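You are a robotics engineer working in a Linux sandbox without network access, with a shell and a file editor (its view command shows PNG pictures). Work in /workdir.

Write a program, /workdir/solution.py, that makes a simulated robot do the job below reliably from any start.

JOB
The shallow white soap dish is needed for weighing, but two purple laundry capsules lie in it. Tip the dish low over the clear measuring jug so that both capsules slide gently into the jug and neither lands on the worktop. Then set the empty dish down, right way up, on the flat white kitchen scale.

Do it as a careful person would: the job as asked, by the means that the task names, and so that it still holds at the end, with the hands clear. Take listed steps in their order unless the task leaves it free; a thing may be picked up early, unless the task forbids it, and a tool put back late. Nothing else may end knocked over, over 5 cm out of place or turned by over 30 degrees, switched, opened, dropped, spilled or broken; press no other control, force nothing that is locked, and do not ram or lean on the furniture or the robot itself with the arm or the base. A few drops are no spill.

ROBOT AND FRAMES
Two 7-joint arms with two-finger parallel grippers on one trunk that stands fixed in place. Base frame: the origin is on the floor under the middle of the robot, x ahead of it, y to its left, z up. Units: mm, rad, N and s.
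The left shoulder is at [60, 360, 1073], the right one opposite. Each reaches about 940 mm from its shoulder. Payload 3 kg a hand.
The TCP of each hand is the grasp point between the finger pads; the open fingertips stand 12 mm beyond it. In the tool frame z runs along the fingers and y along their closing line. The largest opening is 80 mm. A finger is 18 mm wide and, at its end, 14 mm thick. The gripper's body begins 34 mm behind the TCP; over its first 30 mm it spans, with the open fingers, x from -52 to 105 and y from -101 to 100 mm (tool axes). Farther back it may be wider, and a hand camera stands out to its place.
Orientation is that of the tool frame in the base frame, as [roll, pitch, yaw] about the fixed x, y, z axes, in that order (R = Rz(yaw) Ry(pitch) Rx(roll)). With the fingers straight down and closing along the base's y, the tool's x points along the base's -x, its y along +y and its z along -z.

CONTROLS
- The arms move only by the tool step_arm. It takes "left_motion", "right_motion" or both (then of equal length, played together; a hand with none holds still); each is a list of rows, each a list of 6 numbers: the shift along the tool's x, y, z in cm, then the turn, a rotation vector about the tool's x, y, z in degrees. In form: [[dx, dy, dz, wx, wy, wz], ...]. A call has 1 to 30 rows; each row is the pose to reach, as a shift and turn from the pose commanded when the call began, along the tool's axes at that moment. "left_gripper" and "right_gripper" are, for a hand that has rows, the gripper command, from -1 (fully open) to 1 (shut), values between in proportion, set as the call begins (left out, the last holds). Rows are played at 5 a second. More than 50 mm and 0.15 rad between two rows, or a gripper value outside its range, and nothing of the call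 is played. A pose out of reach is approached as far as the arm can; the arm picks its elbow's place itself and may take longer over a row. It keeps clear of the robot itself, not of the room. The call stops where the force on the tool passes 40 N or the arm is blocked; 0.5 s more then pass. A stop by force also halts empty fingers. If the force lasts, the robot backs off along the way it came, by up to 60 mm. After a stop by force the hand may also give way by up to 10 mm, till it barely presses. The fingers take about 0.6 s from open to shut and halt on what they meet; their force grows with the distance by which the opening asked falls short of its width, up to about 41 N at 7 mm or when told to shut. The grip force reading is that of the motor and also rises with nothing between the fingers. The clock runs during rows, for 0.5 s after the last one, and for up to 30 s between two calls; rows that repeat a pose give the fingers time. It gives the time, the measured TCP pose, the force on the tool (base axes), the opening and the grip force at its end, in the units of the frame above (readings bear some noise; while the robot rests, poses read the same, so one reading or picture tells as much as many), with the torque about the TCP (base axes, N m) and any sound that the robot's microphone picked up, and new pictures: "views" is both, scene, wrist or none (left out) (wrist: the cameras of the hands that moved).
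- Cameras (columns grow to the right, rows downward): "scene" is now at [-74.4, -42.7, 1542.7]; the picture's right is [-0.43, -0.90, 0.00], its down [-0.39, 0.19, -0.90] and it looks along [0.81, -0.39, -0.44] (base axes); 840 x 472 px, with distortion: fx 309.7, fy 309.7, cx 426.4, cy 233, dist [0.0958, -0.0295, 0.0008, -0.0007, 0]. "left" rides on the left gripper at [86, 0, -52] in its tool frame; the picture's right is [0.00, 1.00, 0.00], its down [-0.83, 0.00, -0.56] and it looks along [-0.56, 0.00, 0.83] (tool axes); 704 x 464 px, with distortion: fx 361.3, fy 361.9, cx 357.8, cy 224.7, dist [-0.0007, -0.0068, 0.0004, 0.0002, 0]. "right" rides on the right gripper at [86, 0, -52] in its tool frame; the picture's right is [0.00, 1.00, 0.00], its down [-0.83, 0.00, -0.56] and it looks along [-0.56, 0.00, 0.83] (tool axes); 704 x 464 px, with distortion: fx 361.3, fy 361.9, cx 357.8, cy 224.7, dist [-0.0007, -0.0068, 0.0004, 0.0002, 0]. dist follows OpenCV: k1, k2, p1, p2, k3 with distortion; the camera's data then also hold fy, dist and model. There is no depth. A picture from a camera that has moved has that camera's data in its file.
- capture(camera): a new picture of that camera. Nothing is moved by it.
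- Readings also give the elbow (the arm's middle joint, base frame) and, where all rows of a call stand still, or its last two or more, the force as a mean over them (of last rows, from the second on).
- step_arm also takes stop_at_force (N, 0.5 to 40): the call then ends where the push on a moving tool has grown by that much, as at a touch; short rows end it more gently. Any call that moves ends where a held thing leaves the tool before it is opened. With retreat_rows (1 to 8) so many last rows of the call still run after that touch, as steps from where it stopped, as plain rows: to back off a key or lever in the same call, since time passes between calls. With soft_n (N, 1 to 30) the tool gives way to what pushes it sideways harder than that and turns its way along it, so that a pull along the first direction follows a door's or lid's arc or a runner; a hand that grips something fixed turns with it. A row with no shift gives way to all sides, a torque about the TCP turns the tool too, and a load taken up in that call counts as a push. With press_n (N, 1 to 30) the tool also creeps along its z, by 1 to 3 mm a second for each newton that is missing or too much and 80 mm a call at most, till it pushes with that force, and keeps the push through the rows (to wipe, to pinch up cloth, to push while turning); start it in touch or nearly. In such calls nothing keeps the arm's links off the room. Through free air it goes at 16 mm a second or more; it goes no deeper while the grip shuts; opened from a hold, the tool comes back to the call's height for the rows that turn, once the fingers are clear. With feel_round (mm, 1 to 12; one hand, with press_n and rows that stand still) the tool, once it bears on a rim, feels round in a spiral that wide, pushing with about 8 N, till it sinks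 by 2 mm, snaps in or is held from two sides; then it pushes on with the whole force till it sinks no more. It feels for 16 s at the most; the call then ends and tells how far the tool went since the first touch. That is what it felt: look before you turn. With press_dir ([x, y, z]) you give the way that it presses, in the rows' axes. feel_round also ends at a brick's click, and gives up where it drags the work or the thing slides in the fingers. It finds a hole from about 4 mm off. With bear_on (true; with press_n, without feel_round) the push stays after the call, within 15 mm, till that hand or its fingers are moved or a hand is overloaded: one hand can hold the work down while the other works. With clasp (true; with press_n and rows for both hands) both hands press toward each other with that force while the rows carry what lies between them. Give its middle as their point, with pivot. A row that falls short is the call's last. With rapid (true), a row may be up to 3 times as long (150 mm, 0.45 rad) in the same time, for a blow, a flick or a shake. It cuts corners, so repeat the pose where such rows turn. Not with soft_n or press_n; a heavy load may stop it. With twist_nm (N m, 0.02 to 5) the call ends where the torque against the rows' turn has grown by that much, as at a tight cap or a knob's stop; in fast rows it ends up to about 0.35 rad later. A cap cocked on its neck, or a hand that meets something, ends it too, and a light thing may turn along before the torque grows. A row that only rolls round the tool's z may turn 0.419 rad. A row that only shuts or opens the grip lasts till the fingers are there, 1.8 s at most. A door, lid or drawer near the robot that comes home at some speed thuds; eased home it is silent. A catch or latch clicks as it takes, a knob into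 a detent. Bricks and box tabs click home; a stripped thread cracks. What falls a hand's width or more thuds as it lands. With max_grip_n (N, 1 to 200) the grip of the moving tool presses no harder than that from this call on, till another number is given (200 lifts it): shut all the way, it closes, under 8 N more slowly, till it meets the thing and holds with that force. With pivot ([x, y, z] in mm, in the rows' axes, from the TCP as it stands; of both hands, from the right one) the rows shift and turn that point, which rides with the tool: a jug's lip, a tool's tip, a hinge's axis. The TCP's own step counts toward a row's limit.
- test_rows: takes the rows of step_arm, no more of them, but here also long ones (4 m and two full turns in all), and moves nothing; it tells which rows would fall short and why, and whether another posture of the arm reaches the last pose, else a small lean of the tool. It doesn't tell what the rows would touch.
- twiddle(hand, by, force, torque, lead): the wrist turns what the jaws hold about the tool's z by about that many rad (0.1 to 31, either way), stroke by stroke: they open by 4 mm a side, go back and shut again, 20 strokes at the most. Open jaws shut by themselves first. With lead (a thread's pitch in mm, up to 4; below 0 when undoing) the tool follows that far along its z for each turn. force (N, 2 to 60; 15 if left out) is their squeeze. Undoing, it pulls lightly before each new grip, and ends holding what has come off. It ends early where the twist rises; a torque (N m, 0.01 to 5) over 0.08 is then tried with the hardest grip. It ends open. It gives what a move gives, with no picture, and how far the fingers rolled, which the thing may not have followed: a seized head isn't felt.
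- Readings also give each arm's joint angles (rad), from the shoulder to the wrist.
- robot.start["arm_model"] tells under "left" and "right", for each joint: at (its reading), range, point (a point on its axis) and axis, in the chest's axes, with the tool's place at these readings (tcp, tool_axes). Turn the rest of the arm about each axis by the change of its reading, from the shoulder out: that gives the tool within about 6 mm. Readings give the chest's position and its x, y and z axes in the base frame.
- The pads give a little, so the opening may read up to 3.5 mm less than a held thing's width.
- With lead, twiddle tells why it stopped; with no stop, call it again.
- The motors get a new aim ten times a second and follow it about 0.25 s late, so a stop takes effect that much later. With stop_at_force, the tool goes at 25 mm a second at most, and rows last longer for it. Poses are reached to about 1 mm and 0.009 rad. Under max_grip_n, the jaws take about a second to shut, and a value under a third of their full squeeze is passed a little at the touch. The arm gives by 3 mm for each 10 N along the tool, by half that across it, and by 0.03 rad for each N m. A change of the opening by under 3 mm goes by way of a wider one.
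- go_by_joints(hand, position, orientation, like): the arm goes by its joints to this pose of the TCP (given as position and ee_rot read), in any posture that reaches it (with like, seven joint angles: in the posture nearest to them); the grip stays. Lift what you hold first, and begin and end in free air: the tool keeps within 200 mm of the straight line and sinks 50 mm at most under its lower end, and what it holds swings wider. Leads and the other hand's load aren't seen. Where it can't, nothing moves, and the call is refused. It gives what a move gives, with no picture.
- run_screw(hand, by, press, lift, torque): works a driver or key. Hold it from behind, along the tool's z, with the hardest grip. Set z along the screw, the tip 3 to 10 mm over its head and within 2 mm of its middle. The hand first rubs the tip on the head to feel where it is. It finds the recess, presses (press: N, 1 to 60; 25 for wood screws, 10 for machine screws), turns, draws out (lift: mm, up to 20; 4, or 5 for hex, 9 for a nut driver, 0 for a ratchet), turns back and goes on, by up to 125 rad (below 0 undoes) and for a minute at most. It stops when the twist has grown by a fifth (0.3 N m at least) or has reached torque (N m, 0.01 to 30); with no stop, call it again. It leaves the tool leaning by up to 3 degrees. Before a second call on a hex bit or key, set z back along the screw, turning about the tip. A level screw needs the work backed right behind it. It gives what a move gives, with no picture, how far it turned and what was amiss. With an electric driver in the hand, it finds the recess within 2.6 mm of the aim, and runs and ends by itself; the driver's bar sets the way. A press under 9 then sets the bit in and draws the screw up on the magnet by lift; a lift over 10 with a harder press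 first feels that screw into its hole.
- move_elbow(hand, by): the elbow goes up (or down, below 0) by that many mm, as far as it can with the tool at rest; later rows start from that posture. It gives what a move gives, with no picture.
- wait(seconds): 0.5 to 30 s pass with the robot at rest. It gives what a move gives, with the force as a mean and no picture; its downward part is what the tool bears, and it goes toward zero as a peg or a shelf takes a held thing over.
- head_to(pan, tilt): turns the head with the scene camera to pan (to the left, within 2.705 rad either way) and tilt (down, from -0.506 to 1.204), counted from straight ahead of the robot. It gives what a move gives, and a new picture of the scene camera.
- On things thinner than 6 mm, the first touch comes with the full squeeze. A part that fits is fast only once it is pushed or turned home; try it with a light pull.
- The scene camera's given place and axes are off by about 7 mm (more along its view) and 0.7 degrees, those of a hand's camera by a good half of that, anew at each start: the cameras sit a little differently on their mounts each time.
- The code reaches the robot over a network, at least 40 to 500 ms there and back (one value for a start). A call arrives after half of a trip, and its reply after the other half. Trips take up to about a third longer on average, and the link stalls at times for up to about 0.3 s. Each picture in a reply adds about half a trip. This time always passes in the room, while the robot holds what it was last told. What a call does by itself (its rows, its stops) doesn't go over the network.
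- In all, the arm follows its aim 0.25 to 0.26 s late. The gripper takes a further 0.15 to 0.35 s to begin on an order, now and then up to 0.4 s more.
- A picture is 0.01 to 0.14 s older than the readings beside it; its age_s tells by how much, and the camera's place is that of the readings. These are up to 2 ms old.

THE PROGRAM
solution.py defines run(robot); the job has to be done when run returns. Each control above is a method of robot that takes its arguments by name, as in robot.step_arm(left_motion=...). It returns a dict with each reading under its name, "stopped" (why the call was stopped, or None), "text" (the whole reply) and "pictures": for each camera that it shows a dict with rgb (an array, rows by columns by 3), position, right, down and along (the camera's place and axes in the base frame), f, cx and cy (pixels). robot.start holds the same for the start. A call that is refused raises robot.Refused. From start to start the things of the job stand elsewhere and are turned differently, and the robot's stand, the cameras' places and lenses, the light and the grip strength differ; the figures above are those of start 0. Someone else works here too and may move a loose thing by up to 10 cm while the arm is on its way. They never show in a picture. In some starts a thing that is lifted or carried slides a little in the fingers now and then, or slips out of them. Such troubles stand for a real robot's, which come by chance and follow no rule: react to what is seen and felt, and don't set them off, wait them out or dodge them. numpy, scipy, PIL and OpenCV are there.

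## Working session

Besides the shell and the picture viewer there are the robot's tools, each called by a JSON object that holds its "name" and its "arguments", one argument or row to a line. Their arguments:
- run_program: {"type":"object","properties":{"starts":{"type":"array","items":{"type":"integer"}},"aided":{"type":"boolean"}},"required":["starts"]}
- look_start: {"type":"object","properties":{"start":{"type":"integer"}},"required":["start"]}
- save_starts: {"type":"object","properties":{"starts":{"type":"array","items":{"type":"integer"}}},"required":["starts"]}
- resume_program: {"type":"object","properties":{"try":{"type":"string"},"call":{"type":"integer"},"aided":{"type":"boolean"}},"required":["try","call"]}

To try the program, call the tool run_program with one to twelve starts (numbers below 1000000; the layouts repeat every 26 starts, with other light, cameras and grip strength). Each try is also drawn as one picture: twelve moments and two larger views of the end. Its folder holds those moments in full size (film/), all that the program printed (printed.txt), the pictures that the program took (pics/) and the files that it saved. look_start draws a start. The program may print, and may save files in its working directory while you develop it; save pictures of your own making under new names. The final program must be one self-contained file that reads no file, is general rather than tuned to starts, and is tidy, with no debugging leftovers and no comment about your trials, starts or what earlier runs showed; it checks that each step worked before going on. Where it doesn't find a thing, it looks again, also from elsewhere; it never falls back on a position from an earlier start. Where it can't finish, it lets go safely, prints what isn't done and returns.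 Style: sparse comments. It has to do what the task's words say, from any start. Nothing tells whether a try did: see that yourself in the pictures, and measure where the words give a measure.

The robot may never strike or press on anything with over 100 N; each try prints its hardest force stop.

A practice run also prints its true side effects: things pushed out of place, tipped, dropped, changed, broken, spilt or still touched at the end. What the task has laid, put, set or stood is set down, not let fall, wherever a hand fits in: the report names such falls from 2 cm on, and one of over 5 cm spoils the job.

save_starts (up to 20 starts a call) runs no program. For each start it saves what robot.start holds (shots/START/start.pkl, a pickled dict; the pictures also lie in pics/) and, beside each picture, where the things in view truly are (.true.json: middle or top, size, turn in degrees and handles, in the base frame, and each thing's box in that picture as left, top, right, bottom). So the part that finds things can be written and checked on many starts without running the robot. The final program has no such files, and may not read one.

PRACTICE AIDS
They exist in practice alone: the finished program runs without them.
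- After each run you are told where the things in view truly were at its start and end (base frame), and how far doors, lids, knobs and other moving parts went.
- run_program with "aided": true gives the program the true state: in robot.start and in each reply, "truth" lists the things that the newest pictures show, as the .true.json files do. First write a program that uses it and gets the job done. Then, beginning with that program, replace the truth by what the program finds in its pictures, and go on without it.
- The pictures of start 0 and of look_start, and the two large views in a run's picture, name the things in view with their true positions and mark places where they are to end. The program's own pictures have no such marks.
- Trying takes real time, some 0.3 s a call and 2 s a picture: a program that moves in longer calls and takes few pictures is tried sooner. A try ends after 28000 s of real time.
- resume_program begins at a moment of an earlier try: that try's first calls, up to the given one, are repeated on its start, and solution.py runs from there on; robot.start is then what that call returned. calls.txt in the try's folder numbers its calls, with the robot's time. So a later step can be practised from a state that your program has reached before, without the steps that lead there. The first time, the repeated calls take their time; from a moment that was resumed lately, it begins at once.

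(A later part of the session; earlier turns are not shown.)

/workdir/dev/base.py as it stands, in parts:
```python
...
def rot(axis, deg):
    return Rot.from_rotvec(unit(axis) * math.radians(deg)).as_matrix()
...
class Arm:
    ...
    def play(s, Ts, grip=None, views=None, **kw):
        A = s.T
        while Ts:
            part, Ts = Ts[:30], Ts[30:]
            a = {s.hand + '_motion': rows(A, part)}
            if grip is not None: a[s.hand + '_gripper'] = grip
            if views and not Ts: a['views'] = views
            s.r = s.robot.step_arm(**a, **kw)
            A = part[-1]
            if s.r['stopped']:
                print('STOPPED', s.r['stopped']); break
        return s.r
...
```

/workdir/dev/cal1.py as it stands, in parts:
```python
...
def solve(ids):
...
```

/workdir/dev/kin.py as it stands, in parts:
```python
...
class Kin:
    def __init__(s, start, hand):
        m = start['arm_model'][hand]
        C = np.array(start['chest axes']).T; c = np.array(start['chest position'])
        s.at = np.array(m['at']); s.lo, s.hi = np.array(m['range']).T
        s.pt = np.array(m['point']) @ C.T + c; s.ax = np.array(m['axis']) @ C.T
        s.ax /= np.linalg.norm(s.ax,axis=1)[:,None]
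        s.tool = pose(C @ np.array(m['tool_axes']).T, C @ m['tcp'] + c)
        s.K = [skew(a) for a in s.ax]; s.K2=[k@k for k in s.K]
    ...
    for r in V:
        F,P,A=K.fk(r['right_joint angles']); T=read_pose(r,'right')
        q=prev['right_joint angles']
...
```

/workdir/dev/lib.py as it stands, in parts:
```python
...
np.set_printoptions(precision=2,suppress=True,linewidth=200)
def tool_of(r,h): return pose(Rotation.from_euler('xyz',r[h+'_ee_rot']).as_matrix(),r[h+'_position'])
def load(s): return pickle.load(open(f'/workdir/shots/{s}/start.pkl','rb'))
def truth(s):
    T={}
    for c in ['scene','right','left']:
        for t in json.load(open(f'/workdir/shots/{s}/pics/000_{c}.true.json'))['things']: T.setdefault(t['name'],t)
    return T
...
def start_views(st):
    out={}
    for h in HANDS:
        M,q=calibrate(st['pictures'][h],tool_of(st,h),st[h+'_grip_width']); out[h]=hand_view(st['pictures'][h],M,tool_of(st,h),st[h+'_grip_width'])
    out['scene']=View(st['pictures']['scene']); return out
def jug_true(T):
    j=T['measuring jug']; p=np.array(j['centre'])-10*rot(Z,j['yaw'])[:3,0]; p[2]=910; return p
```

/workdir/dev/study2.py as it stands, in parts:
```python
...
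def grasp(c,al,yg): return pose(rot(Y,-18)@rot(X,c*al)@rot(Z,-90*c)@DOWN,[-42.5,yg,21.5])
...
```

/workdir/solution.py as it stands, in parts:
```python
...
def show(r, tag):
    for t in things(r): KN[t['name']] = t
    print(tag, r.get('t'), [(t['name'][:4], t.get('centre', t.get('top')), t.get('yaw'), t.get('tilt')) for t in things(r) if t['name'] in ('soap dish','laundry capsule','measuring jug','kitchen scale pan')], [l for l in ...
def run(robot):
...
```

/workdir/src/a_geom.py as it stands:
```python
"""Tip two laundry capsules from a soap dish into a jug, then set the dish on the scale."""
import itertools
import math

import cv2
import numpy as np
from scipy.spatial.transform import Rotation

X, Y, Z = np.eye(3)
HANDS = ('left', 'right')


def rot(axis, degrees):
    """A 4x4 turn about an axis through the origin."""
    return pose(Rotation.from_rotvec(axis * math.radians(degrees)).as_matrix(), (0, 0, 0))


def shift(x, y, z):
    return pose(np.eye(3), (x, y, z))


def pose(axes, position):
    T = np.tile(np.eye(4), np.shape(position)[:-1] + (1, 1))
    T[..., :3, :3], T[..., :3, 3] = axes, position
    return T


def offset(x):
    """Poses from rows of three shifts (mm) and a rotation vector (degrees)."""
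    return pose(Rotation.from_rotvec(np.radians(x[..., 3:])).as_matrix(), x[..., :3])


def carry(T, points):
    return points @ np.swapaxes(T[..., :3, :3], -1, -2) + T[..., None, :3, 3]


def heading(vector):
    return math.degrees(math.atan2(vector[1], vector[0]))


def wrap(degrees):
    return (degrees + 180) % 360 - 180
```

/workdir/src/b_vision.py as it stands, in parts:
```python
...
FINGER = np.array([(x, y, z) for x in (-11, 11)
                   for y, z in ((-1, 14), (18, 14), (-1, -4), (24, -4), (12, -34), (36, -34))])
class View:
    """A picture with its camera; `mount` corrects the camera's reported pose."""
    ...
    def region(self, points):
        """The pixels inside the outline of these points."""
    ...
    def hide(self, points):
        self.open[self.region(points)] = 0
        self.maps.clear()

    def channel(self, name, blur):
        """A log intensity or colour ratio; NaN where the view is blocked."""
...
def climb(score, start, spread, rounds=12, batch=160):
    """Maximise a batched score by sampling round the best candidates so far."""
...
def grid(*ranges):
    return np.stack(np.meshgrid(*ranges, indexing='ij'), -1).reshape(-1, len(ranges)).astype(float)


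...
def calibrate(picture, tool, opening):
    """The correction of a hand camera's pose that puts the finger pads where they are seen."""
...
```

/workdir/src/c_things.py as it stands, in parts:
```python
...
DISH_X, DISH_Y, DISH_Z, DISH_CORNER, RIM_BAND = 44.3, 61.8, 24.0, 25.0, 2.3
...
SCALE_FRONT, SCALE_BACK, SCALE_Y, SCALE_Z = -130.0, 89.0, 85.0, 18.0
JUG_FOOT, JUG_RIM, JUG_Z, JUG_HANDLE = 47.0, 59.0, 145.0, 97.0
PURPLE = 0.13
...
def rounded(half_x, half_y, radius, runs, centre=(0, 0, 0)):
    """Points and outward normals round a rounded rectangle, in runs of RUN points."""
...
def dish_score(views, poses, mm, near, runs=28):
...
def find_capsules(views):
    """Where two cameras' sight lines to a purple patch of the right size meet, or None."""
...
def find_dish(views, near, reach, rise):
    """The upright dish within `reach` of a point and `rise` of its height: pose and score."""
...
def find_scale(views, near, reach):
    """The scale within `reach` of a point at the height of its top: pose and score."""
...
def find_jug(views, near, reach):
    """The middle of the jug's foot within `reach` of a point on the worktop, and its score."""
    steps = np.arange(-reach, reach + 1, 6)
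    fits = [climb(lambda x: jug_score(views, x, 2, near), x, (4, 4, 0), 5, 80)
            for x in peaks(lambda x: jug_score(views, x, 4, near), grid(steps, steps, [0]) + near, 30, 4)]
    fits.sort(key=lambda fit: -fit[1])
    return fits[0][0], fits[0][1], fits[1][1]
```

```bash
cd /workdir; cat > src/d_arm.py <<'EOF'
from c_things import *
# ---------------------------------------------------------------- moving

DOWN = rot(Y, 180)
CAMERA = pose(np.array([[0, 1, 0], [-0.8272, 0, -0.5618], [-0.5618, 0, 0.8272]]).T, (86, 0, -52))
HAND_BODY = np.array([(x, y, z) for x in (-25, 25) for y in range(-100, 101, 25) for z in (-34, -95)]
                     + [(x, y, z) for x, z in ((60, -45), (94, -47), (105, -64)) for y in (-15, 15)], float)


class Setback(Exception):
    """A step did not work."""


def twist(A, B):
    """The turn about the vertical, in degrees, on the short way from one pose to another."""
    quat = Rotation.from_matrix(B[:3, :3] @ A[:3, :3].T).as_quat()
    return wrap(2 * math.degrees(math.atan2(quat[2], quat[3])))


def line(A, B, steps, long_way=False):
    """Poses along a straight line, turning about the vertical and leaning at even rates."""
    yaw = twist(A, B)
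    lean = Rotation.from_matrix((rot(Z, -yaw) @ B @ np.linalg.inv(A))[:3, :3]).as_rotvec()
    yaw -= math.copysign(360, yaw) * long_way
    part = np.arange(1, steps + 1)[:, None] / steps
    turns = Rotation.from_rotvec(part * Z * math.radians(yaw)) * Rotation.from_rotvec(part * lean)
    return pose(turns.as_matrix() @ A[:3, :3], A[:3, 3] + part * (B[:3, 3] - A[:3, 3]))


def gap(A, B):
    """Distance (mm) and angle (rad) between two poses."""
    return np.linalg.norm(A[:3, 3] - B[:3, 3]), Rotation.from_matrix(A[:3, :3].T @ B[:3, :3]).magnitude()


def raised(T, mm):
    return shift(0, 0, mm) @ T


def aim(eye, target, azimuth=None):
    """The tool pose that puts its camera at `eye`, looking at `target`."""
    sight = target - eye
    pitch = math.degrees(math.atan2(-sight[2], math.hypot(*sight[:2])))
    turn = rot(Z, heading(sight) if azimuth is None else azimuth) @ rot(Y, pitch - 55.8) @ DOWN
    return shift(*(eye - (turn @ CAMERA)[:3, 3])) @ turn


class Arm:
    def __init__(self, robot, hand):
        self.robot, self.hand = robot, hand
        start = robot.start
        model = start['arm_model'][hand]
        chest = pose(np.array(start['chest axes']).T, start['chest position'])
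        self.zero = np.array(model['at'])
        self.low, self.high = np.array(model['range']).T
        self.pivots = carry(chest, np.array(model['point']))
        self.axes = np.array(model['axis']) @ chest[:3, :3].T
        self.tip = chest @ pose(np.array(model['tool_axes']).T, model['tcp'])
        self.shoulder = self.pivots[0]
        self.read(start)
        self.mount, self.sureness = np.eye(4), 0.7
        self.view(start['pictures'][hand])

    def read(self, reply):
        turn = Rotation.from_euler('xyz', reply[self.hand + '_ee_rot']).as_matrix()
        self.tool = pose(turn, reply[self.hand + '_position'])
        self.joints = np.array(reply[self.hand + '_joint angles'])
        self.opening = reply[self.hand + '_grip_width']

    def view(self, picture):
        if self.sureness < 0.9 and self.opening > 70:
            mount, sureness = calibrate(picture, self.tool, self.opening)
            if sureness > self.sureness:
                self.mount, self.sureness = mount, sureness
        view = View(picture, self.mount)
        for side in -1, 1:
            view.hide(carry(self.tool, (FINGER + Y * self.opening / 2) * (1, side, 1)))
        return view

    def look(self):
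        return self.view(self.robot.capture(camera=self.hand)['pictures'][self.hand])

    def play(self, path, mm=30, rad=0.1, opening=None, **options):
        """Follow a list of poses at so many mm and rad a row; returns why it stopped early, if it did."""
        poses, last = [], self.tool
        for T in path:
            distance, angle = gap(last, T)
            poses.extend(line(last, T, max(1, math.ceil(max(distance / mm, angle / rad)))))
            last = T
        poses.append(last)
        if opening is not None:
            options[self.hand + '_gripper'] = 1 - opening / 40
        for i in range(0, len(poses), 30):
            steps = np.linalg.inv(poses[i - 1] if i else self.tool) @ np.array(poses[i:i + 30])
            rows = np.c_[steps[:, :3, 3] / 10, np.degrees(Rotation.from_matrix(steps[:, :3, :3]).as_rotvec())]
            reply = self.robot.step_arm(**{self.hand + '_motion': rows.tolist()}, **options)
            self.read(reply)
            if reply['stopped']:
                return reply['stopped']
        return None

    def move(self, path, mm=30, rad=0.1, **options):
        stopped = self.play(path, mm, rad, **options)
        distance, angle = gap(self.tool, path[-1])
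        if stopped or distance > 6 or angle > 0.05:
            raise Setback(stopped or 'the %s arm fell short of its aim' % self.hand)

    def set_opening(self, opening):
        self.play([self.tool] * 5, opening=opening)

    def forward(self, joints):
        """Tool poses, and each joint's point and axis, for rows of joint angles."""
        T = np.tile(np.eye(4), (len(joints), 1, 1))
        points, axes = [], []
        for pivot, axis, angle in zip(self.pivots, self.axes, (joints - self.zero).T):
            points.append(T[:, :3, :3] @ pivot + T[:, :3, 3])
            axes.append(T[:, :3, :3] @ axis)
            turn = Rotation.from_rotvec(angle[:, None] * axis).as_matrix()
            T = T @ pose(turn, pivot - turn @ pivot)
        return T @ self.tip, np.stack(points, 1), np.stack(axes, 1)

    def rehearse(self, paths, joints):
        """Follow paths in the model, as the arm would: joint angles, joint points and worst miss."""
        joints = np.broadcast_to(joints, (len(paths), 7))
        angles, places, miss = [], [], 0
        for target in np.swapaxes(paths, 0, 1):
            for _ in range(3):
                T, points, axes = self.forward(joints)
                turn = Rotation.from_matrix(target[:, :3, :3] @ np.swapaxes(T[:, :3, :3], 1, 2)).as_rotvec()
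                error = np.c_[(target - T)[:, :3, 3] / 300, turn]
                J = np.concatenate([np.cross(axes, T[:, None, :3, 3] - points) / 300, axes], 2)
                step = J @ np.linalg.solve(np.swapaxes(J, 1, 2) @ J + 1e-3 * np.eye(6), error[..., None])
                joints = np.clip(joints + step[..., 0], self.low, self.high)
            angles.append(joints)
            places.append(points)
            miss = np.maximum(miss, np.abs(error).max(1))
        return np.stack(angles, 1), np.stack(places, 1), miss
EOF
python3 - <<'EOF'
import sys; sys.path.insert(0,'/workdir/dev')
from lib import *
for s in range(26):
    T=truth(s); D=np.array(T['soap dish']['centre']); y=T['soap dish']['yaw']; W=shift(*D)@rot(Z,y-90)
    j=carry(np.linalg.inv(W),jug_true(T)[None])[0]; hy=T['measuring jug']['yaw']-(y-90)
    h=j-97*rot(Z,hy)[:3,0]
    print(s,'jug',j[:2].round(),'handle end',h[:2].round(), end=' | ' if s%2==0 else '\n')
EOF
```

```text
0 jug [217. -25.] handle end [ 205. -122.] | 1 jug [152. -44.] handle end [ 122. -136.]
2 jug [160. -36.] handle end [ 165. -133.] | 3 jug [235. -84.] handle end [ 197. -173.]
4 jug [ 205. -107.] handle end [119. -61.] | 5 jug [163. -10.] handle end [167.  87.]
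6 jug [194. -55.] handle end [132.  20.] | 7 jug [210. -49.] handle end [ 156. -129.]
8 jug [243. -80.] handle end [293.   3.] | 9 jug [186. -32.] handle end [112.  31.]
10 jug [241. -21.] handle end [ 277. -111.] | 11 jug [160.  14.] handle end [160. -83.]
12 jug [161. -73.] handle end [  79. -125.] | 13 jug [231.   1.] handle end [315. -48.]
14 jug [196.  29.] handle end [292.  41.] | 15 jug [163. -16.] handle end [ 148. -112.]
16 jug [183. -33.] handle end [279. -38.] | 17 jug [244.  27.] handle end [341.  35.]
18 jug [228.  11.] handle end [132.  -3.] | 19 jug [133. -76.] handle end [ 123. -173.]
20 jug [157. -91.] handle end [ 166. -188.] | 21 jug [231. -22.] handle end [328. -25.]
22 jug [213. -12.] handle end [136. -71.] | 23 jug [252.  17.] handle end [244. -80.]
24 jug [176.  29.] handle end [273.  27.] | 25 jug [143. -47.] handle end [ 125. -143.]
```

```bash
cd /workdir; python3 - <<'EOF'
s=open('src/c_things.py').read()
s=s.replace("""    fits.sort(key=lambda fit: -fit[1])
    return fits[0][0], fits[0][1], fits[1][1]
""","""    return max(fits, key=lambda fit: fit[1])


def follow_dish(view, dish, slides):
    \"\"\"Refit a dish in all six freedoms, starting from the best of these poses near it.\"\"\"
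    rim = shift(0, 0, DISH_Z)
    near = (dish @ rim)[:3, 3]
    fits = []
    values = dish_score([view], slides, 1.4, near)
    for start in slides[np.argsort(-values)[:3]]:
        def score(x, mm):
            return dish_score([view], start @ rim @ offset(x) @ np.linalg.inv(rim), mm, near, 44)
        x = climb(lambda x: score(x, 0.8), np.zeros(6), (1.2,) * 6, 8)[0]
        x, quality = climb(lambda x: score(x, 0.35), x, (0.4,) * 6, 10)
        fits.append((start @ rim @ offset(x) @ np.linalg.inv(rim), quality))
    return max(fits, key=lambda fit: fit[1])


def dish_hull(dish):
    foot = rounded(DISH_X - 8, DISH_Y - 8, DISH_CORNER - 8, 6)[0]
    return carry(dish, np.vstack([foot, rounded(DISH_X, DISH_Y, DISH_CORNER, 6, DISH_Z * Z)[0]]))


def jug_hull(foot):
    return foot + np.vstack([rounded(r, r, r, 6, z * Z)[0] for r, z in ((JUG_FOOT, 0), (JUG_RIM, JUG_Z))])


def purple_area(view, where, near):
    \"\"\"Square mm of purple among these pixels, taken to lie at a point's distance.\"\"\"
    mask = cv2.morphologyEx((view.channel('purple', 1.0) > PURPLE).astype(np.uint8), cv2.MORPH_OPEN, np.ones((5, 5)))
    return mask[where].sum() * (view.distance(near) / view.lens[0, 0]) ** 2
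""")
open('src/c_things.py','w').write(s)
EOF
cat > src/e_job.py <<'EOF'
from d_arm import *
# ---------------------------------------------------------------- the job

APPROACH = shift(-22, 0, 66)
CARRY_HEIGHT = JUG_Z + 32
PINCH = 12
LIP_SETBACK = 27
RIM_CLEARANCE = 10
DISH_SEEN, HELD_SEEN, SCALE_SEEN, JUG_SEEN = 2.0, 1.2, 0.3, 0.3


def wall_grip(side, lean):
    """The tool in the dish's frame, pinching the long wall at -x and leaning along it."""
    return shift(-42.5, -6 * side, 21.5) @ rot(Y, -18) @ rot(X, side * lean) @ rot(Z, -90 * side) @ DOWN


def alike(dish, reference):
    """The dish's pose, or the same turned by half a turn, whichever is nearer the reference."""
    return min(dish, dish @ rot(Z, 180), key=lambda T: gap(T, reference)[1])


def note(*a):
    pass


class Job:
    def __init__(self, robot):
        self.robot = robot
        self.arms = [Arm(robot, hand) for hand in HANDS]
        self.arm = self.watcher = None
        self.dish = self.scale = self.jug = self.level = None
        self.grip = None
        self.holding = self.poured = self.placed = False

    # -- planning

    def clearance(self, points):
        """How far points are from the worktop, the scale and the jug."""
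        jug = points - self.jug
        local = carry(np.linalg.inv(self.scale), points)
        scale = np.max([SCALE_FRONT - local[..., 0], local[..., 0] - SCALE_BACK,
                        np.abs(local[..., 1]) - SCALE_Y, local[..., 2]], 0)
        radius = np.hypot(jug[..., 0], jug[..., 1])
        beside = np.minimum(radius - JUG_RIM - 16, np.maximum(radius - JUG_HANDLE, 4))
        return np.min([points[..., 2] - self.level, scale, np.maximum(beside, jug[..., 2] - JUG_Z)], 0)

    def rate(self, paths, joints=None):
        """How well the arm can follow each path (-inf: not at all), and its joints at the end."""
        arm, paths = self.arm, np.array(paths)
        angles, places, miss = arm.rehearse(paths, arm.joints if joints is None else joints)
        slack = np.minimum(angles - arm.low, arm.high - angles)
        slack[..., 3] = np.minimum(slack[..., 3], angles[..., 3] - 0.5)
        slack = slack.min((1, 2))
        hand, links = carry(paths, HAND_BODY), places[:, :, 3:]
        clear = np.minimum(self.clearance(hand).min((1, 2)), self.clearance(links).min((1, 2)) - 75)
        # Only the room between the robot and its work is known to be free of walls.
        known = np.vstack([[a.shoulder for a in self.arms], jug_hull(self.jug), dish_hull(self.dish),
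                           carry(self.scale, grid([SCALE_FRONT, SCALE_BACK], [-SCALE_Y, SCALE_Y], [0]))])
        sides = ConvexHull(known[:, :2]).equations
        beyond = np.maximum((places[:, -1, 4:, :2] @ sides[:, :2].T + sides[:, 2]).max((1, 2)) + 70, 0)
        crowded = np.maximum(330 - np.linalg.norm(links - self.watcher.tool[:3, 3], axis=-1).min((1, 2)), 0)
        travel = np.abs(np.diff(angles, axis=1)).sum((1, 2))
        value = 4 * np.minimum(slack, 0.25) + np.minimum(clear, 12) / 12 - (beyond + crowded) / 200 - 0.05 * travel
        return np.where((miss < 0.01) & (slack > 0.02) & (clear > 3), value, -np.inf), angles[:, -1]

    def tipped(self, grip, azimuth, tilt, height=RIM_CLEARANCE):
        """The tool's pose with the dish's lip over the jug and all of dish and hand above its rim."""
        dish = rot(Z, azimuth) @ shift(-LIP_SETBACK, 0, 0) @ rot(Y, tilt) @ shift(-DISH_X, 0, -DISH_Z)
        lowest = min(dish_hull(dish)[:, 2].min(), carry(dish @ grip, HAND_BODY)[:, 2].min())
        return shift(*self.jug + Z * (JUG_Z + height - lowest)) @ dish @ grip

    def aloft(self, dish):
        """The dish level, at the height where it clears the jug."""
        return shift(*dish[:2, 3], self.level + CARRY_HEIGHT) @ rot(Z, heading(np.cross(dish[:3, 1], Z)))

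    def plan_pour(self, grip, tool, joints):
        """The best way to point the dish for pouring: its value and azimuth."""
        azimuths = np.arange(0, 360, 15)
        paths = [list(line(tool, self.tipped(grip, a, 0, CARRY_HEIGHT - JUG_Z), 12))
                 + [self.tipped(grip, a, tilt) for tilt in range(12, 85, 12)] for a in azimuths]
        values = self.rate(paths, joints)[0]
        return values.max(), azimuths[values.argmax()]

    def plan_place(self, grip, tool, joints):
        """The best way to turn the dish on the scale: its value and yaw there."""
        yaws = np.arange(0, 360, 15)
        paths = []
        for yaw in yaws:
            dish = self.scale @ rot(Z, yaw)
            above = self.aloft(dish) @ grip
            paths.append([*line(tool, above, 12), *line(above, dish @ grip, 4)])
        values = self.rate(paths, joints)[0] + 0.15 * (yaws % 90 == 0)
        return values.max(), yaws[values.argmax()]

    def plan_grasp(self):
        """Choose the wall, the grip and the way round that also suit what comes after the grasp."""
        options = []
        for flip, side, lean, long_way in itertools.product((0, 180), (-1, 1), (10, 20, 28), (False, True)):
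            dish, grip = self.dish @ rot(Z, flip), wall_grip(side, lean)
            above, ready = self.aloft(dish @ APPROACH) @ grip, dish @ APPROACH @ grip
            path = [*line(self.arm.tool, above, 24, long_way), *line(above, ready, 2), *line(ready, dish @ grip, 2),
                    *line(dish @ grip, self.aloft(dish) @ grip, 3)]
            options.append((dish, grip, path))
        values, joints = self.rate([path for _, _, path in options])
        onward = self.plan_place if self.poured else self.plan_pour
        for i in np.flatnonzero(np.isfinite(values)):
            values[i] += onward(options[i][1], options[i][2][-1], joints[i])[0]
        if not np.isfinite(values.max()):
            raise Setback('the arm cannot reach the dish and go on with it')
        note('grasp', values.argmax(), values.round(2))
        self.dish, self.grip, path = options[values.argmax()]
        return path[:24]

    # -- looking

    def first_look(self):
        """Find the things roughly, choose the working hand and set the other to watch."""
        pictures = self.robot.start['pictures']
        views = [arm.view(pictures[arm.hand]) for arm in self.arms] + [View(pictures['scene'])]
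        spot = find_capsules(views)
        for azimuth in -40, 0, 40, -75, 75:
            if spot is not None:
                break
            views = [View(self.robot.head_to(pan=math.radians(azimuth), tilt=0.55)['pictures']['scene'])]
            for arm in self.arms:
                arm.play([shift(*arm.tool[:3, 3]) @ rot(Z, azimuth) @ DOWN])
                views.append(arm.look())
            spot = find_capsules(views)
        if spot is None:
            raise Setback('the capsules are nowhere to be seen')
        self.level = spot[2] - 20
        self.dish = find_dish(views, spot - 20 * Z, 25, 0)[0]
        self.scale = find_scale(views, spot, 400)[0]
        self.jug = find_jug(views, spot - 20 * Z, 400)[0]
        self.arm, self.watcher = sorted(self.arms, key=lambda arm: np.linalg.norm(arm.shoulder - spot))
        post = self.watcher.shoulder * (1, 0.55, 0) + (230, 0, self.level + 440)
        self.watcher.play([aim(post, (2 * self.jug + self.scale[:3, 3]) / 3 + 60 * Z)], 45, 0.13)
        note('first', self.dish, self.scale, self.jug)

    def vantages(self, target, distance=400):
        """Take the working hand to one viewpoint on the target after another, and yield the views."""
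        arm = self.arm
        for turn in 0, -30, 30:
            azimuth = heading(target - arm.shoulder) + turn
            goals = [aim(target - distance * (rot(Z, azimuth) @ rot(Y, pitch))[:3, 0], target) for pitch in (68, 58, 48, 38)]
            paths = [line(arm.tool, goal, 16, long_way) for goal in goals for long_way in (False, True)]
            values = self.rate(paths)[0] - 0.15 * np.arange(len(paths))
            if np.isfinite(values.max()):
                arm.play(paths[values.argmax()], 45, 0.13)
            yield [arm.look(), self.watcher.look()]

    def see_dish(self, views, reach, rise=0):
        """Refit the dish near where it was; False if it is not seen."""
        dish, quality = find_dish(views, self.dish[:3, 3], reach, rise)
        note('dish', dish, quality)
        if quality > DISH_SEEN:
            self.dish = alike(dish, self.dish)
        return quality > DISH_SEEN

    def survey(self):
        """Look at all three things from near by."""
        for views in self.vantages(0.4 * self.dish[:3, 3] + 0.6 * self.jug + 50 * Z):
            if not self.see_dish(views[:1], 130, 9):
                continue
            self.level = self.dish[2, 3]
            centre = self.dish[:3, 3]
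            self.scale, scale_quality = find_scale(views, centre + SCALE_Z * Z, 400)
            self.jug, jug_quality = find_jug(views, centre, 400)
            self.jug_watched, q = find_jug(views[1:], self.jug, 12)
            note('survey', self.scale, scale_quality, self.jug, jug_quality, self.jug_watched, q)
            if scale_quality > SCALE_SEEN and jug_quality > JUG_SEEN:
                return
        raise Setback('the dish, the jug and the scale are not all to be seen')

    def check_grip(self):
        """Look how the dish sits in the fingers now; returns that view."""
        arm = self.arm
        if arm.opening < 1.5:
            raise Setback('the dish has slipped out of the fingers')
        view = arm.look()
        slides = offset(grid(np.arange(-16, 17, 2), [0], np.arange(-8, 11, 2), [0], np.arange(-24, 25, 2), [0]))
        held = np.linalg.inv(self.grip)
        dish, quality = follow_dish(view, arm.tool @ held, arm.tool @ slides @ held)
        note('held', dish, quality, np.linalg.inv(self.grip) @ np.linalg.inv(arm.tool @ held) @ dish @ self.grip)
        if quality > HELD_SEEN:
            self.grip = np.linalg.inv(dish) @ arm.tool
        return view

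    def in_hand(self):
        return self.arm.tool @ np.linalg.inv(self.grip)

    def loaded(self, view, dish):
        area = purple_area(view, view.region(dish_hull(dish)), dish[:3, 3] + DISH_Z * Z)
        note('purple', area)
        return area > 150

    # -- the steps

    def pick_up(self):
        arm = self.arm
        arm.move(self.plan_grasp(), 45, 0.13, opening=PINCH)
        for close in False, True:
            planned = self.dish
            if not self.see_dish([arm.look()], 110) or gap(planned, self.dish)[0] > 25 or gap(planned, self.dish)[1] > 0.2:
                raise Setback('the dish is no longer where it was')
            arm.move([self.dish @ APPROACH @ self.grip], 20)
        self.level = self.jug[2] = self.dish[2, 3]
        self.scale[2, 3] = self.level + SCALE_Z
        goal = self.dish @ self.grip
        if arm.play([goal], 10, stop_at_force=6):
            note('touch', arm.tool[2, 3] - goal[2, 3])
            if arm.tool[2, 3] > goal[2, 3] + 5:
                raise Setback('the fingers met something on their way to the dish')
            arm.play([raised(arm.tool, 1.5)])
        arm.set_opening(0)
        if not 1.5 < arm.opening < 7:
            raise Setback('the fingers did not close on the wall of the dish')
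        self.holding = True
        arm.move([raised(arm.tool, CARRY_HEIGHT)], 20)

    def pour(self):
        arm = self.arm
        self.check_grip()
        value, azimuth = self.plan_pour(self.grip, arm.tool, arm.joints)
        note('pour', value, azimuth)
        if not np.isfinite(value):
            raise Setback('the arm cannot tip the dish over the jug')
        arm.move([self.tipped(self.grip, azimuth, 0, CARRY_HEIGHT - JUG_Z)], 20, 0.1)
        for tilt, height in (24, 25), (48, RIM_CLEARANCE):
            self.check_grip()
            note('watch', *find_jug([self.watcher.look()], self.jug_watched, 120))
            arm.move([self.tipped(self.grip, azimuth, tilt, height)], 10, 0.07)
        self.check_grip()
        note('watch', *find_jug([self.watcher.look()], self.jug_watched, 120))
        tilt = 48
        for goal in 72, 80, 88, 96, 104:
            arm.move([self.tipped(self.grip, azimuth, t) for t in range(tilt, goal + 1, 4)], 10, 0.024)
            tilt = goal
            self.robot.wait(seconds=0.5)
            self.poured = not self.loaded(self.check_grip(), self.in_hand())
            if self.poured:
                break
        arm.move([self.tipped(self.grip, azimuth, t, CARRY_HEIGHT - JUG_Z) for t in range(tilt - 8, -1, -8)], 20, 0.14)
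        if not self.poured:
            raise Setback('a capsule stays in the dish')

    def set_down(self, dish):
        arm = self.arm
        if not arm.play([raised(dish @ self.grip, -7)], 4, stop_at_force=3):
            raise Setback('the dish met nothing to stand on')
        note('down', self.in_hand(), dish)
        if arm.opening < 1.5 or self.in_hand()[2, 3] > dish[2, 3] + 8:
            raise Setback('the dish did not come down as it should')
        self.dish = self.in_hand()
        arm.set_opening(PINCH)
        self.holding = False
        arm.move([self.dish @ APPROACH @ self.grip], 15)

    def place(self):
        arm = self.arm
        value, yaw = self.plan_place(self.grip, arm.tool, arm.joints)
        note('place', value, yaw)
        if not np.isfinite(value):
            raise Setback('the arm cannot reach the scale')
        arm.move([self.aloft(self.scale @ rot(Z, yaw)) @ self.grip], 25, 0.1)
        for height in 35, 15:
            views = [self.check_grip(), self.watcher.look()]
            for view in views:
                view.hide(dish_hull(self.in_hand()))
            note('scale', *find_scale(views, self.scale[:3, 3], 120))
            arm.move([raised(self.scale @ rot(Z, yaw), height) @ self.grip], 20)
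        self.set_down(self.scale @ rot(Z, yaw))
        self.see_dish([arm.look()], 30)
        arm.move([self.aloft(self.dish @ APPROACH) @ self.grip], 30, opening=80)
        self.see_dish([arm.look()], 30)
        for views in self.vantages(self.jug + 60 * Z):
            break


def run(robot):
    job = Job(robot)
    job.first_look()
    job.survey()
    job.pick_up()
    job.pour()
    job.place()
EOF
sed -i 's/^from scipy.spatial.transform import Rotation/from scipy.spatial import ConvexHull\nfrom scipy.spatial.transform import Rotation/' src/a_geom.py
cat > dev/build.py <<'EOF'
import sys,re,glob
src=''
for f in sorted(glob.glob('/workdir/src/*.py')):
    t=open(f).read(); t=re.sub(r'^from [a-e]_\w+ import \*\n','\n\n',t); src+=t
if len(sys.argv)>1 and sys.argv[1]=='dev':
    src+=open('/workdir/dev/shim.py').read()
    for extra in sys.argv[2:]: src+=open(extra).read()
else:
    src=re.sub(r'def note\(\*a\):\n    pass\n\n\n','',src); src=re.sub(r'^ *note\(.*\n','',src,flags=re.M)
open('/workdir/solution.py','w').write(src)
EOF
cat > dev/shim.py <<'EOF'


import pickle, traceback, time
LOG = []; TRUE = {}; FH = []
def fmt(a):
    if isinstance(a, np.ndarray) and a.shape == (4, 4):
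        return '<%.1f %.1f %.1f|%.1f %.1f %.1f>' % (*a[:3, 3], *Rotation.from_matrix(a[:3, :3]).as_euler('xyz', True))
    if isinstance(a, np.ndarray): return np.array2string(a, precision=1 if a.size < 4 else 2, suppress_small=True, max_line_width=400)
    if isinstance(a, (float, np.floating)): return '%.2f' % a
    return str(a)
def note(*a):
    LOG.append(('note', a)); FH[0].write(' '.join(fmt(x) for x in a) + '\n'); FH[0].flush()
class Spy:
    def __init__(s, robot):
        s.robot = robot; s.start = robot.start; LOG.append(('start', {}, robot.start)); s.tell('start', robot.start); s.n = 0
    def tell(s, name, r):
        tr = r.get('truth') or []
        if isinstance(tr, dict): tr = tr['things']
        t = ' '.join('%s%s/%s/%s' % (x['name'][:4], x.get('centre', x.get('top')), x.get('yaw'), x.get('tilt')) for x in tr if x['name'] in ('soap dish', 'laundry capsule', 'measuring jug', 'kitchen scale pan')).replace('.0', '').replace(', ', ' ')
        if t and r.get('pictures'): FH[0].write('      T %s %s\n' % (name, t))
    def __getattr__(s, name):
        f = getattr(s.robot, name)
        def g(**k):
            r = f(**k); s.n += 1; LOG.append((name, k, r))
            heard = [l for l in r['text'].split('\n') if 'heard' in l]
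            if name == 'step_arm':
                h = 'left' if 'left_motion' in k else 'right'
                FH[0].write('    #%d t%.1f %s n%d p%s q%s w%.1f F%s %s %s\n' % (s.n, r['t'], h, len(k[h + '_motion']), r[h + '_position'], np.round(r[h + '_joint angles'], 2).tolist(), r[h + '_grip_width'], r[h + '_force'], r['stopped'] or '', heard or ''))
            elif heard: FH[0].write('    #%d %s\n' % (s.n, heard))
            s.tell('#%d %s' % (s.n, k.get('camera')), r)
            return r
        return g
_run = run
def run(robot):
    FH.append(open('log.txt', 'w'))
    try: _run(Spy(robot))
    except Exception: FH[0].write(traceback.format_exc()); print(traceback.format_exc()[-300:])
    finally:
        FH[0].close(); pickle.dump(LOG, open('log.pkl', 'wb'))
EOF
cat > dev/t_plan.py <<'EOF'
from lib import *
import e_job
from e_job import *
class R: pass
def fake(s):
    st=load(s); T=truth(s); r=R(); r.start=st; job=Job(r)
    D=T['soap dish']; job.level=910; job.dish=shift(*D['centre'][:2],910)@rot(Z,D['yaw']-90); job.jug=jug_true(T); job.scale=shift(*T['kitchen scale pan']['top'])@rot(Z,D['yaw']-90)
    job.arm,job.watcher=sorted(job.arms,key=lambda a:np.linalg.norm(a.shoulder-job.dish[:3,3]))
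    def play(arm,path,*a,**k):
        P=[];last=arm.tool
        for T in path:
            d,an=gap(last,T); P.extend(line(last,T,max(1,math.ceil(max(d/40,an/0.12))))); last=T
        q,pl,miss=arm.rehearse(np.array([P]),arm.joints); arm.joints=q[0,-1]; arm.tool=last; arm.trace+=list(zip(P,pl[0])); arm.miss=max(arm.miss,miss[0]); arm.qs+=list(q[0])
    for a in job.arms:
        a.play=lambda *x,a=a,**k: play(a,*x,**k); a.look=lambda:None; a.trace=[]; a.miss=0; a.qs=[]
    return job
if __name__=='__main__':
  for s in map(int,sys.argv[1:]):
    t=time.time(); job=fake(s); arm=job.arm; w=job.watcher
    post = w.shoulder * (1, 0.55, 0) + (230, 0, job.level + 440)
    w.play([aim(post, (2 * job.jug + job.scale[:3, 3]) / 3 + 60 * Z)])
    next(job.vantages(0.4*job.dish[:3,3]+0.6*job.jug+50*Z)); pitch=np.degrees(np.arcsin(-(arm.tool@CAMERA)[2,2]))
    got=[]; e_job.note=lambda *a:got.append(a)
    arm.play(job.plan_grasp()); arm.play([job.dish@APPROACH@job.grip,job.dish@job.grip,job.aloft(job.dish)@job.grip])
    v,az=job.plan_pour(job.grip,arm.tool,arm.joints)
    arm.play([job.tipped(job.grip,az,0,32)]+[job.tipped(job.grip,az,t) for t in range(12,85,12)]); qp=arm.joints; arm.play([job.tipped(job.grip,az,t,32) for t in range(72,-1,-12)])
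    v2,yaw=job.plan_place(job.grip,arm.tool,arm.joints)
    d=job.scale@rot(Z,yaw); arm.play([job.aloft(d)@job.grip,d@job.grip])
    i=got[0][1]; Q=np.array(arm.qs)
    print(s,arm.hand[0],'pitch %.0f'%pitch,'flip%d side%d lean%d way%d'%(i//12,i//6%2,i//2%3,i%2),'%.2f'%got[0][2].max(),'n',np.isfinite(got[0][2]).sum(),'pour %.2f'%v,az,'place %.2f'%v2,yaw,'miss %.3f %.3f'%(arm.miss,w.miss),'slack %.2f q4 %.2f'%(np.minimum(Q-arm.low,arm.high-Q).min(),Q[:,3].min()),qp,'%.1fs'%(time.time()-t),flush=True)
EOF
python3 dev/t_plan.py $(seq 0 12) > /tmp/o1 2>&1 & python3 dev/t_plan.py $(seq 13 25) > /tmp/o2 2>&1; wait; cat /tmp/o1 /tmp/o2
```

```text
0 r pitch 58 flip0 side0 lean0 way0 3.15 n 6 pour 1.49 90 place -inf 0 miss 1.346 0.000 slack 0.00 q4 0.10 [ 0.25  0.77 -0.01  1.   -1.15  1.54 -2.87] 1.0s
1 r pitch 68 flip0 side0 lean0 way0 2.88 n 5 pour 1.39 75 place 1.75 75 miss 0.000 0.000 slack 0.43 q4 1.38 [ 0.42  0.41 -0.11  1.52 -1.    1.74 -2.58] 0.9s
2 l pitch 68 flip0 side0 lean0 way0 2.58 n 4 pour 0.98 255 place 1.81 0 miss 0.000 0.000 slack 0.31 q4 1.02 [ 0.69  0.73 -0.21  1.05 -0.92  1.88  0.29] 0.9s
3 r pitch 68 flip1 side1 lean0 way0 2.87 n 5 pour 1.69 90 place 1.97 90 miss 0.000 0.000 slack 0.96 q4 1.06 [ 0.38  0.57 -0.25  1.31 -0.94  1.73  0.32] 1.1s
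4 r pitch 68 flip0 side0 lean0 way0 3.11 n 5 pour 1.49 75 place 1.94 90 miss 0.000 0.000 slack 0.33 q4 1.05 [ 0.32  0.49 -0.19  1.42 -1.02  1.61 -2.68] 0.9s
5 l pitch 68 flip0 side1 lean1 way0 2.98 n 6 pour 1.35 270 place 1.81 0 miss 0.001 0.000 slack 0.26 q4 1.66 [ 1.13  0.16 -0.78  1.95 -1.12  1.32 -2.55] 1.0s
6 r pitch 68 flip0 side0 lean0 way0 2.88 n 4 pour 1.40 60 place 1.98 90 miss 0.000 0.000 slack 0.65 q4 1.49 [ 0.44  0.44 -0.26  1.49 -0.88  1.86 -2.53] 0.8s
7 r pitch 68 flip0 side0 lean0 way0 2.99 n 5 pour 1.46 75 place 1.96 90 miss 0.000 0.000 slack 0.39 q4 1.24 [ 0.33  0.53 -0.13  1.36 -1.03  1.67 -2.67] 0.8s
8 r pitch 68 flip0 side0 lean0 way0 3.10 n 7 pour 1.49 75 place 1.95 90 miss 0.000 0.000 slack 0.40 q4 0.97 [ 0.26  0.65 -0.16  1.18 -1.03  1.63 -2.76] 1.0s
9 r pitch 68 flip0 side0 lean0 way0 2.44 n 5 pour 1.17 75 place 1.96 90 miss 0.000 0.000 slack 0.47 q4 1.44 [ 0.48  0.43 -0.15  1.5  -0.97  1.77 -2.57] 1.0s
10 r pitch 68 flip0 side0 lean0 way0 3.09 n 5 pour 1.48 75 place 1.97 90 miss 0.000 0.000 slack 0.47 q4 0.81 [ 0.34  0.86 -0.28  0.86 -0.92  1.7  -2.87] 0.9s
11 r pitch 68 flip0 side0 lean0 way0 3.29 n 4 pour 1.54 45 place 1.80 0 miss 0.000 0.000 slack 0.66 q4 1.17 [ 0.48  0.66 -0.44  1.17 -0.69  2.06 -2.55] 0.9s
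12 r pitch 68 flip0 side0 lean0 way0 3.03 n 5 pour 1.48 45 place 1.99 90 miss 0.000 0.000 slack 0.62 q4 1.37 [ 0.48  0.51 -0.34  1.37 -0.72  2.06 -2.45] 1.0s
13 r pitch 68 flip0 side0 lean0 way0 3.25 n 5 pour 1.51 60 place 1.99 90 miss 0.000 0.000 slack 0.48 q4 1.26 [ 0.54  0.68 -0.64  1.26 -0.71  1.7  -2.74] 1.0s
14 r pitch 68 flip0 side0 lean0 way0 2.88 n 5 pour 1.41 75 place 1.74 45 miss 0.000 0.000 slack 0.43 q4 1.35 [ 0.54  0.55 -0.31  1.35 -0.92  1.7  -2.67] 0.8s
15 r pitch 68 flip0 side0 lean0 way0 2.97 n 4 pour 1.45 75 place 1.80 75 miss 0.000 0.000 slack 0.39 q4 1.50 [ 0.54  0.37 -0.29  1.6  -0.97  1.67 -2.59] 0.8s
16 r pitch 68 flip0 side0 lean0 way0 3.11 n 6 pour 1.49 90 place 1.94 90 miss 0.000 0.000 slack 0.31 q4 0.89 [ 0.27  0.54 -0.02  1.35 -1.15  1.5  -2.75] 0.9s
17 r pitch 68 flip0 side0 lean0 way0 2.69 n 5 pour 1.31 75 place 1.98 90 miss 0.000 0.000 slack 0.40 q4 1.30 [ 0.55  0.59 -0.39  1.3  -0.89  1.66 -2.71] 0.8s
18 r pitch 58 flip0 side0 lean0 way0 2.87 n 6 pour 1.38 90 place 1.95 90 miss 0.000 0.000 slack 0.43 q4 0.98 [ 0.32  0.76 -0.05  1.   -1.12  1.57 -2.85] 0.9s
19 r pitch 68 flip0 side0 lean0 way0 2.71 n 5 pour 1.29 75 place 1.72 60 miss 0.000 0.000 slack 0.48 q4 1.10 [ 0.45  0.38 -0.09  1.57 -0.99  1.78 -2.54] 0.9s
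20 r pitch 68 flip0 side0 lean0 way0 2.73 n 6 pour 1.31 75 place 1.95 90 miss 0.000 0.000 slack 0.40 q4 1.43 [ 0.51  0.27 -0.23  1.74 -0.99  1.68 -2.54] 0.9s
21 r pitch 68 flip0 side0 lean0 way0 2.92 n 4 pour 1.43 60 place 1.99 90 miss 0.000 0.000 slack 0.62 q4 1.22 [ 0.51  0.65 -0.44  1.22 -0.79  1.84 -2.66] 0.8s
22 r pitch 68 flip0 side0 lean0 way0 2.92 n 4 pour 1.43 75 place 1.97 90 miss 0.000 0.000 slack 0.34 q4 1.44 [ 0.51  0.45 -0.34  1.51 -0.95  1.61 -2.65] 0.9s
23 r pitch 68 flip0 side0 lean0 way0 2.49 n 6 pour 1.21 90 place 1.96 90 miss 0.000 0.000 slack 0.27 q4 1.17 [ 0.46  0.55 -0.25  1.35 -1.04  1.46 -2.77] 1.0s
24 r pitch 68 flip0 side0 lean0 way0 3.25 n 4 pour 1.52 60 place 1.77 0 miss 0.000 0.000 slack 0.64 q4 1.05 [ 0.51  0.67 -0.43  1.18 -0.78  1.86 -2.67] 1.0s
25 r pitch 68 flip0 side0 lean0 way0 2.27 n 4 pour 1.11 90 place 1.70 60 miss 0.000 0.000 slack 0.30 q4 1.07 [ 0.4   0.34  0.05  1.63 -1.11  1.64 -2.59] 0.9s
```

```bash
cd /workdir; cat > dev/t_plan0.py <<'EOF'
from t_plan import *
for s in (0,18,8):
  job=fake(s); arm=job.arm; w=job.watcher
  w.play([aim(w.shoulder * (1, 0.55, 0) + (230, 0, job.level + 440), (2 * job.jug + job.scale[:3, 3]) / 3 + 60 * Z)])
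  next(job.vantages(0.4*job.dish[:3,3]+0.6*job.jug+50*Z)); q0,t0=arm.joints,arm.tool
  for lean in (10,20,28):
    arm.joints,arm.tool=q0,t0; g=wall_grip(-1,lean)
    arm.play([job.aloft(job.dish)@g,job.dish@g,job.aloft(job.dish)@g]); v,az=job.plan_pour(g,arm.tool,arm.joints); arm.play([job.tipped(g,az,0,32)])
    for h in (159,120,80):
        yaws=np.arange(0,180,15); paths=[]
        for yaw in yaws:
            d=job.scale@rot(Z,yaw); paths.append([*line(arm.tool,raised(d,h)@g,12),*line(raised(d,h)@g,d@g,4)])
        a,p,m=arm.rehearse(np.array(paths),arm.joints)
        print(s,lean,round(v,2),az,h,np.where(m<0.01,a[...,3].min(1),0))
EOF
python3 dev/t_plan0.py | head -12
```

```text
0 10 1.49 90 159 [0.   0.   0.   0.   0.   0.52 0.   0.   0.   0.   0.   0.  ]
0 10 1.49 90 120 [0.   0.   0.   0.   0.   0.73 0.77 0.62 0.   0.   0.   0.  ]
0 10 1.49 90 80 [0.   0.   0.   0.   0.68 0.86 0.89 0.8  0.   0.   0.   0.  ]
0 20 1.44 90 159 [0.   0.   0.   0.   0.   0.55 0.82 0.85 0.73 0.   0.   0.  ]
0 20 1.44 90 120 [0.   0.   0.   0.   0.   0.79 0.94 0.97 0.88 0.52 0.   0.  ]
0 20 1.44 90 80 [0.   0.   0.   0.   0.19 0.9  1.02 1.04 0.96 0.74 0.   0.  ]
0 28 1.36 75 159 [0.   0.   0.   0.   0.   0.61 0.93 1.02 1.   0.87 0.   0.  ]
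0 28 1.36 75 120 [0.   0.   0.   0.   0.   0.8  1.02 1.1  1.08 0.97 0.63 0.  ]
0 28 1.36 75 80 [0.   0.   0.   0.   0.   0.9  1.08 1.15 1.13 1.03 0.77 0.  ]
18 10 1.38 90 159 [0.   0.   0.   0.51 0.91 1.04 1.07 1.02 0.86 0.   0.   0.  ]
18 10 1.38 90 120 [0.   0.   0.   0.79 1.03 1.13 1.16 1.11 0.99 0.68 0.   0.  ]
18 10 1.38 90 80 [0.   0.   0.   0.92 1.11 1.2  1.21 1.18 1.07 0.84 0.   0.  ]
```

```bash
cd /workdir; python3 - <<'EOF'
s=open('src/e_job.py').read()
s=s.replace("angles[..., 3] - 0.5)","(angles[..., 3] - 0.45) / 2.5)")
s=s.replace("value, -np.inf), angles[:, -1]","value, -np.inf), angles")
s=s.replace("and its joints at the end.","and its joints on the way.")
s=s.replace('''        """The best way to point the dish for pouring: its value and azimuth."""''','''        """The best way to point the dish for pouring: value, azimuth, and tool and joints over the jug."""''')
s=s.replace("""        values = self.rate(paths, joints)[0]
        return values.max(), azimuths[values.argmax()]
""","""        values, angles = self.rate(paths, joints)
        best = values.argmax()
        return values[best], azimuths[best], paths[best][11], angles[best, 11]
""")
s=s.replace("""        values, joints = self.rate([path for _, _, path in options])
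        onward = self.plan_place if self.poured else self.plan_pour
        for i in np.flatnonzero(np.isfinite(values)):
            values[i] += onward(options[i][1], options[i][2][-1], joints[i])[0]
""","""        values, angles = self.rate([path for _, _, path in options])
        for i in np.flatnonzero(np.isfinite(values)):
            grip, tool, joints = options[i][1], options[i][2][-1], angles[i, -1]
            if not self.poured:
                value, _, tool, joints = self.plan_pour(grip, tool, joints)
                values[i] += value
            values[i] += max(self.plan_place(grip, tool, joints)[0], -5)
""")
s=s.replace("value, azimuth = self.plan_pour(self.grip, arm.tool, arm.joints)","value, azimuth = self.plan_pour(self.grip, arm.tool, arm.joints)[:2]")
open('src/e_job.py','w').write(s)
s=open('dev/t_plan.py').read()
s=s.replace("v,az=job.plan_pour(job.grip,arm.tool,arm.joints)","v,az=job.plan_pour(job.grip,arm.tool,arm.joints)[:2]").replace(",qp,'%.1fs'%(time.time()-t)","")
open('dev/t_plan.py','w').write(s)
EOF
python3 dev/t_plan.py $(seq 0 12) > /tmp/o1 2>&1 & python3 dev/t_plan.py $(seq 13 25) > /tmp/o2 2>&1; wait; cat /tmp/o1 /tmp/o2; python3 dev/build.py dev
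```

```text
0 r pitch 58 flip0 side0 lean1 way0 4.57 n 6 pour 1.44 90 place 1.49 90 miss 0.001 0.000 slack 0.40 q4 0.82
1 r pitch 68 flip0 side0 lean0 way0 4.65 n 5 pour 1.39 75 place 1.75 75 miss 0.000 0.000 slack 0.43 q4 1.38
2 l pitch 68 flip0 side0 lean0 way0 4.35 n 4 pour 0.94 255 place 1.81 0 miss 0.000 0.000 slack 0.31 q4 1.02
3 r pitch 68 flip1 side1 lean0 way0 4.82 n 5 pour 1.68 90 place 1.97 90 miss 0.000 0.000 slack 0.96 q4 1.06
4 r pitch 68 flip0 side0 lean0 way0 5.01 n 5 pour 1.49 75 place 1.90 90 miss 0.000 0.000 slack 0.33 q4 1.05
5 l pitch 68 flip0 side1 lean1 way0 4.79 n 6 pour 1.35 270 place 1.81 0 miss 0.001 0.000 slack 0.26 q4 1.66
6 r pitch 68 flip0 side0 lean0 way0 4.86 n 4 pour 1.40 60 place 1.98 90 miss 0.000 0.000 slack 0.65 q4 1.49
7 r pitch 68 flip0 side0 lean0 way0 4.95 n 5 pour 1.46 75 place 1.96 90 miss 0.000 0.000 slack 0.39 q4 1.24
8 r pitch 68 flip0 side0 lean0 way0 4.97 n 7 pour 1.49 75 place 1.95 90 miss 0.000 0.000 slack 0.40 q4 0.97
9 r pitch 68 flip0 side0 lean0 way0 4.40 n 5 pour 1.17 75 place 1.96 90 miss 0.000 0.000 slack 0.47 q4 1.44
10 r pitch 58 flip0 side0 lean0 way0 5.05 n 5 pour 1.44 90 place 1.95 90 miss 0.000 0.000 slack 0.27 q4 1.06
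11 r pitch 68 flip0 side0 lean0 way0 5.10 n 4 pour 1.54 45 place 1.80 0 miss 0.000 0.000 slack 0.66 q4 1.17
12 r pitch 68 flip0 side0 lean0 way0 5.02 n 5 pour 1.48 45 place 1.99 90 miss 0.000 0.000 slack 0.62 q4 1.37
13 r pitch 68 flip0 side0 lean0 way0 5.25 n 5 pour 1.51 60 place 1.99 90 miss 0.000 0.000 slack 0.48 q4 1.26
14 r pitch 68 flip0 side0 lean0 way0 4.62 n 5 pour 1.41 75 place 1.74 45 miss 0.000 0.000 slack 0.43 q4 1.35
15 r pitch 68 flip0 side0 lean0 way0 4.77 n 4 pour 1.45 75 place 1.80 75 miss 0.000 0.000 slack 0.39 q4 1.50
16 r pitch 58 flip0 side0 lean1 way0 4.98 n 6 pour 1.42 75 place 1.91 90 miss 0.000 0.000 slack 0.51 q4 1.12
17 r pitch 68 flip0 side0 lean0 way0 4.67 n 5 pour 1.31 75 place 1.98 90 miss 0.000 0.000 slack 0.40 q4 1.30
18 r pitch 58 flip0 side0 lean0 way0 4.69 n 6 pour 1.26 90 place 1.94 90 miss 0.000 0.000 slack 0.43 q4 0.98
19 r pitch 68 flip0 side0 lean0 way0 4.44 n 5 pour 1.29 75 place 1.72 60 miss 0.000 0.000 slack 0.48 q4 1.10
20 r pitch 68 flip0 side0 lean0 way0 4.69 n 6 pour 1.31 75 place 1.95 90 miss 0.000 0.000 slack 0.40 q4 1.43
21 r pitch 68 flip0 side0 lean0 way0 4.91 n 4 pour 1.43 60 place 1.99 90 miss 0.000 0.000 slack 0.62 q4 1.22
22 r pitch 68 flip0 side0 lean0 way0 4.89 n 4 pour 1.43 75 place 1.97 90 miss 0.000 0.000 slack 0.34 q4 1.44
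23 r pitch 68 flip0 side0 lean0 way0 4.45 n 6 pour 1.21 90 place 1.96 90 miss 0.000 0.000 slack 0.27 q4 1.17
24 r pitch 68 flip0 side0 lean0 way0 5.00 n 4 pour 1.52 60 place 1.74 30 miss 0.000 0.000 slack 0.64 q4 1.18
25 r pitch 68 flip0 side0 lean0 way0 3.96 n 4 pour 1.11 90 place 1.69 60 miss 0.000 0.000 slack 0.30 q4 1.07
```

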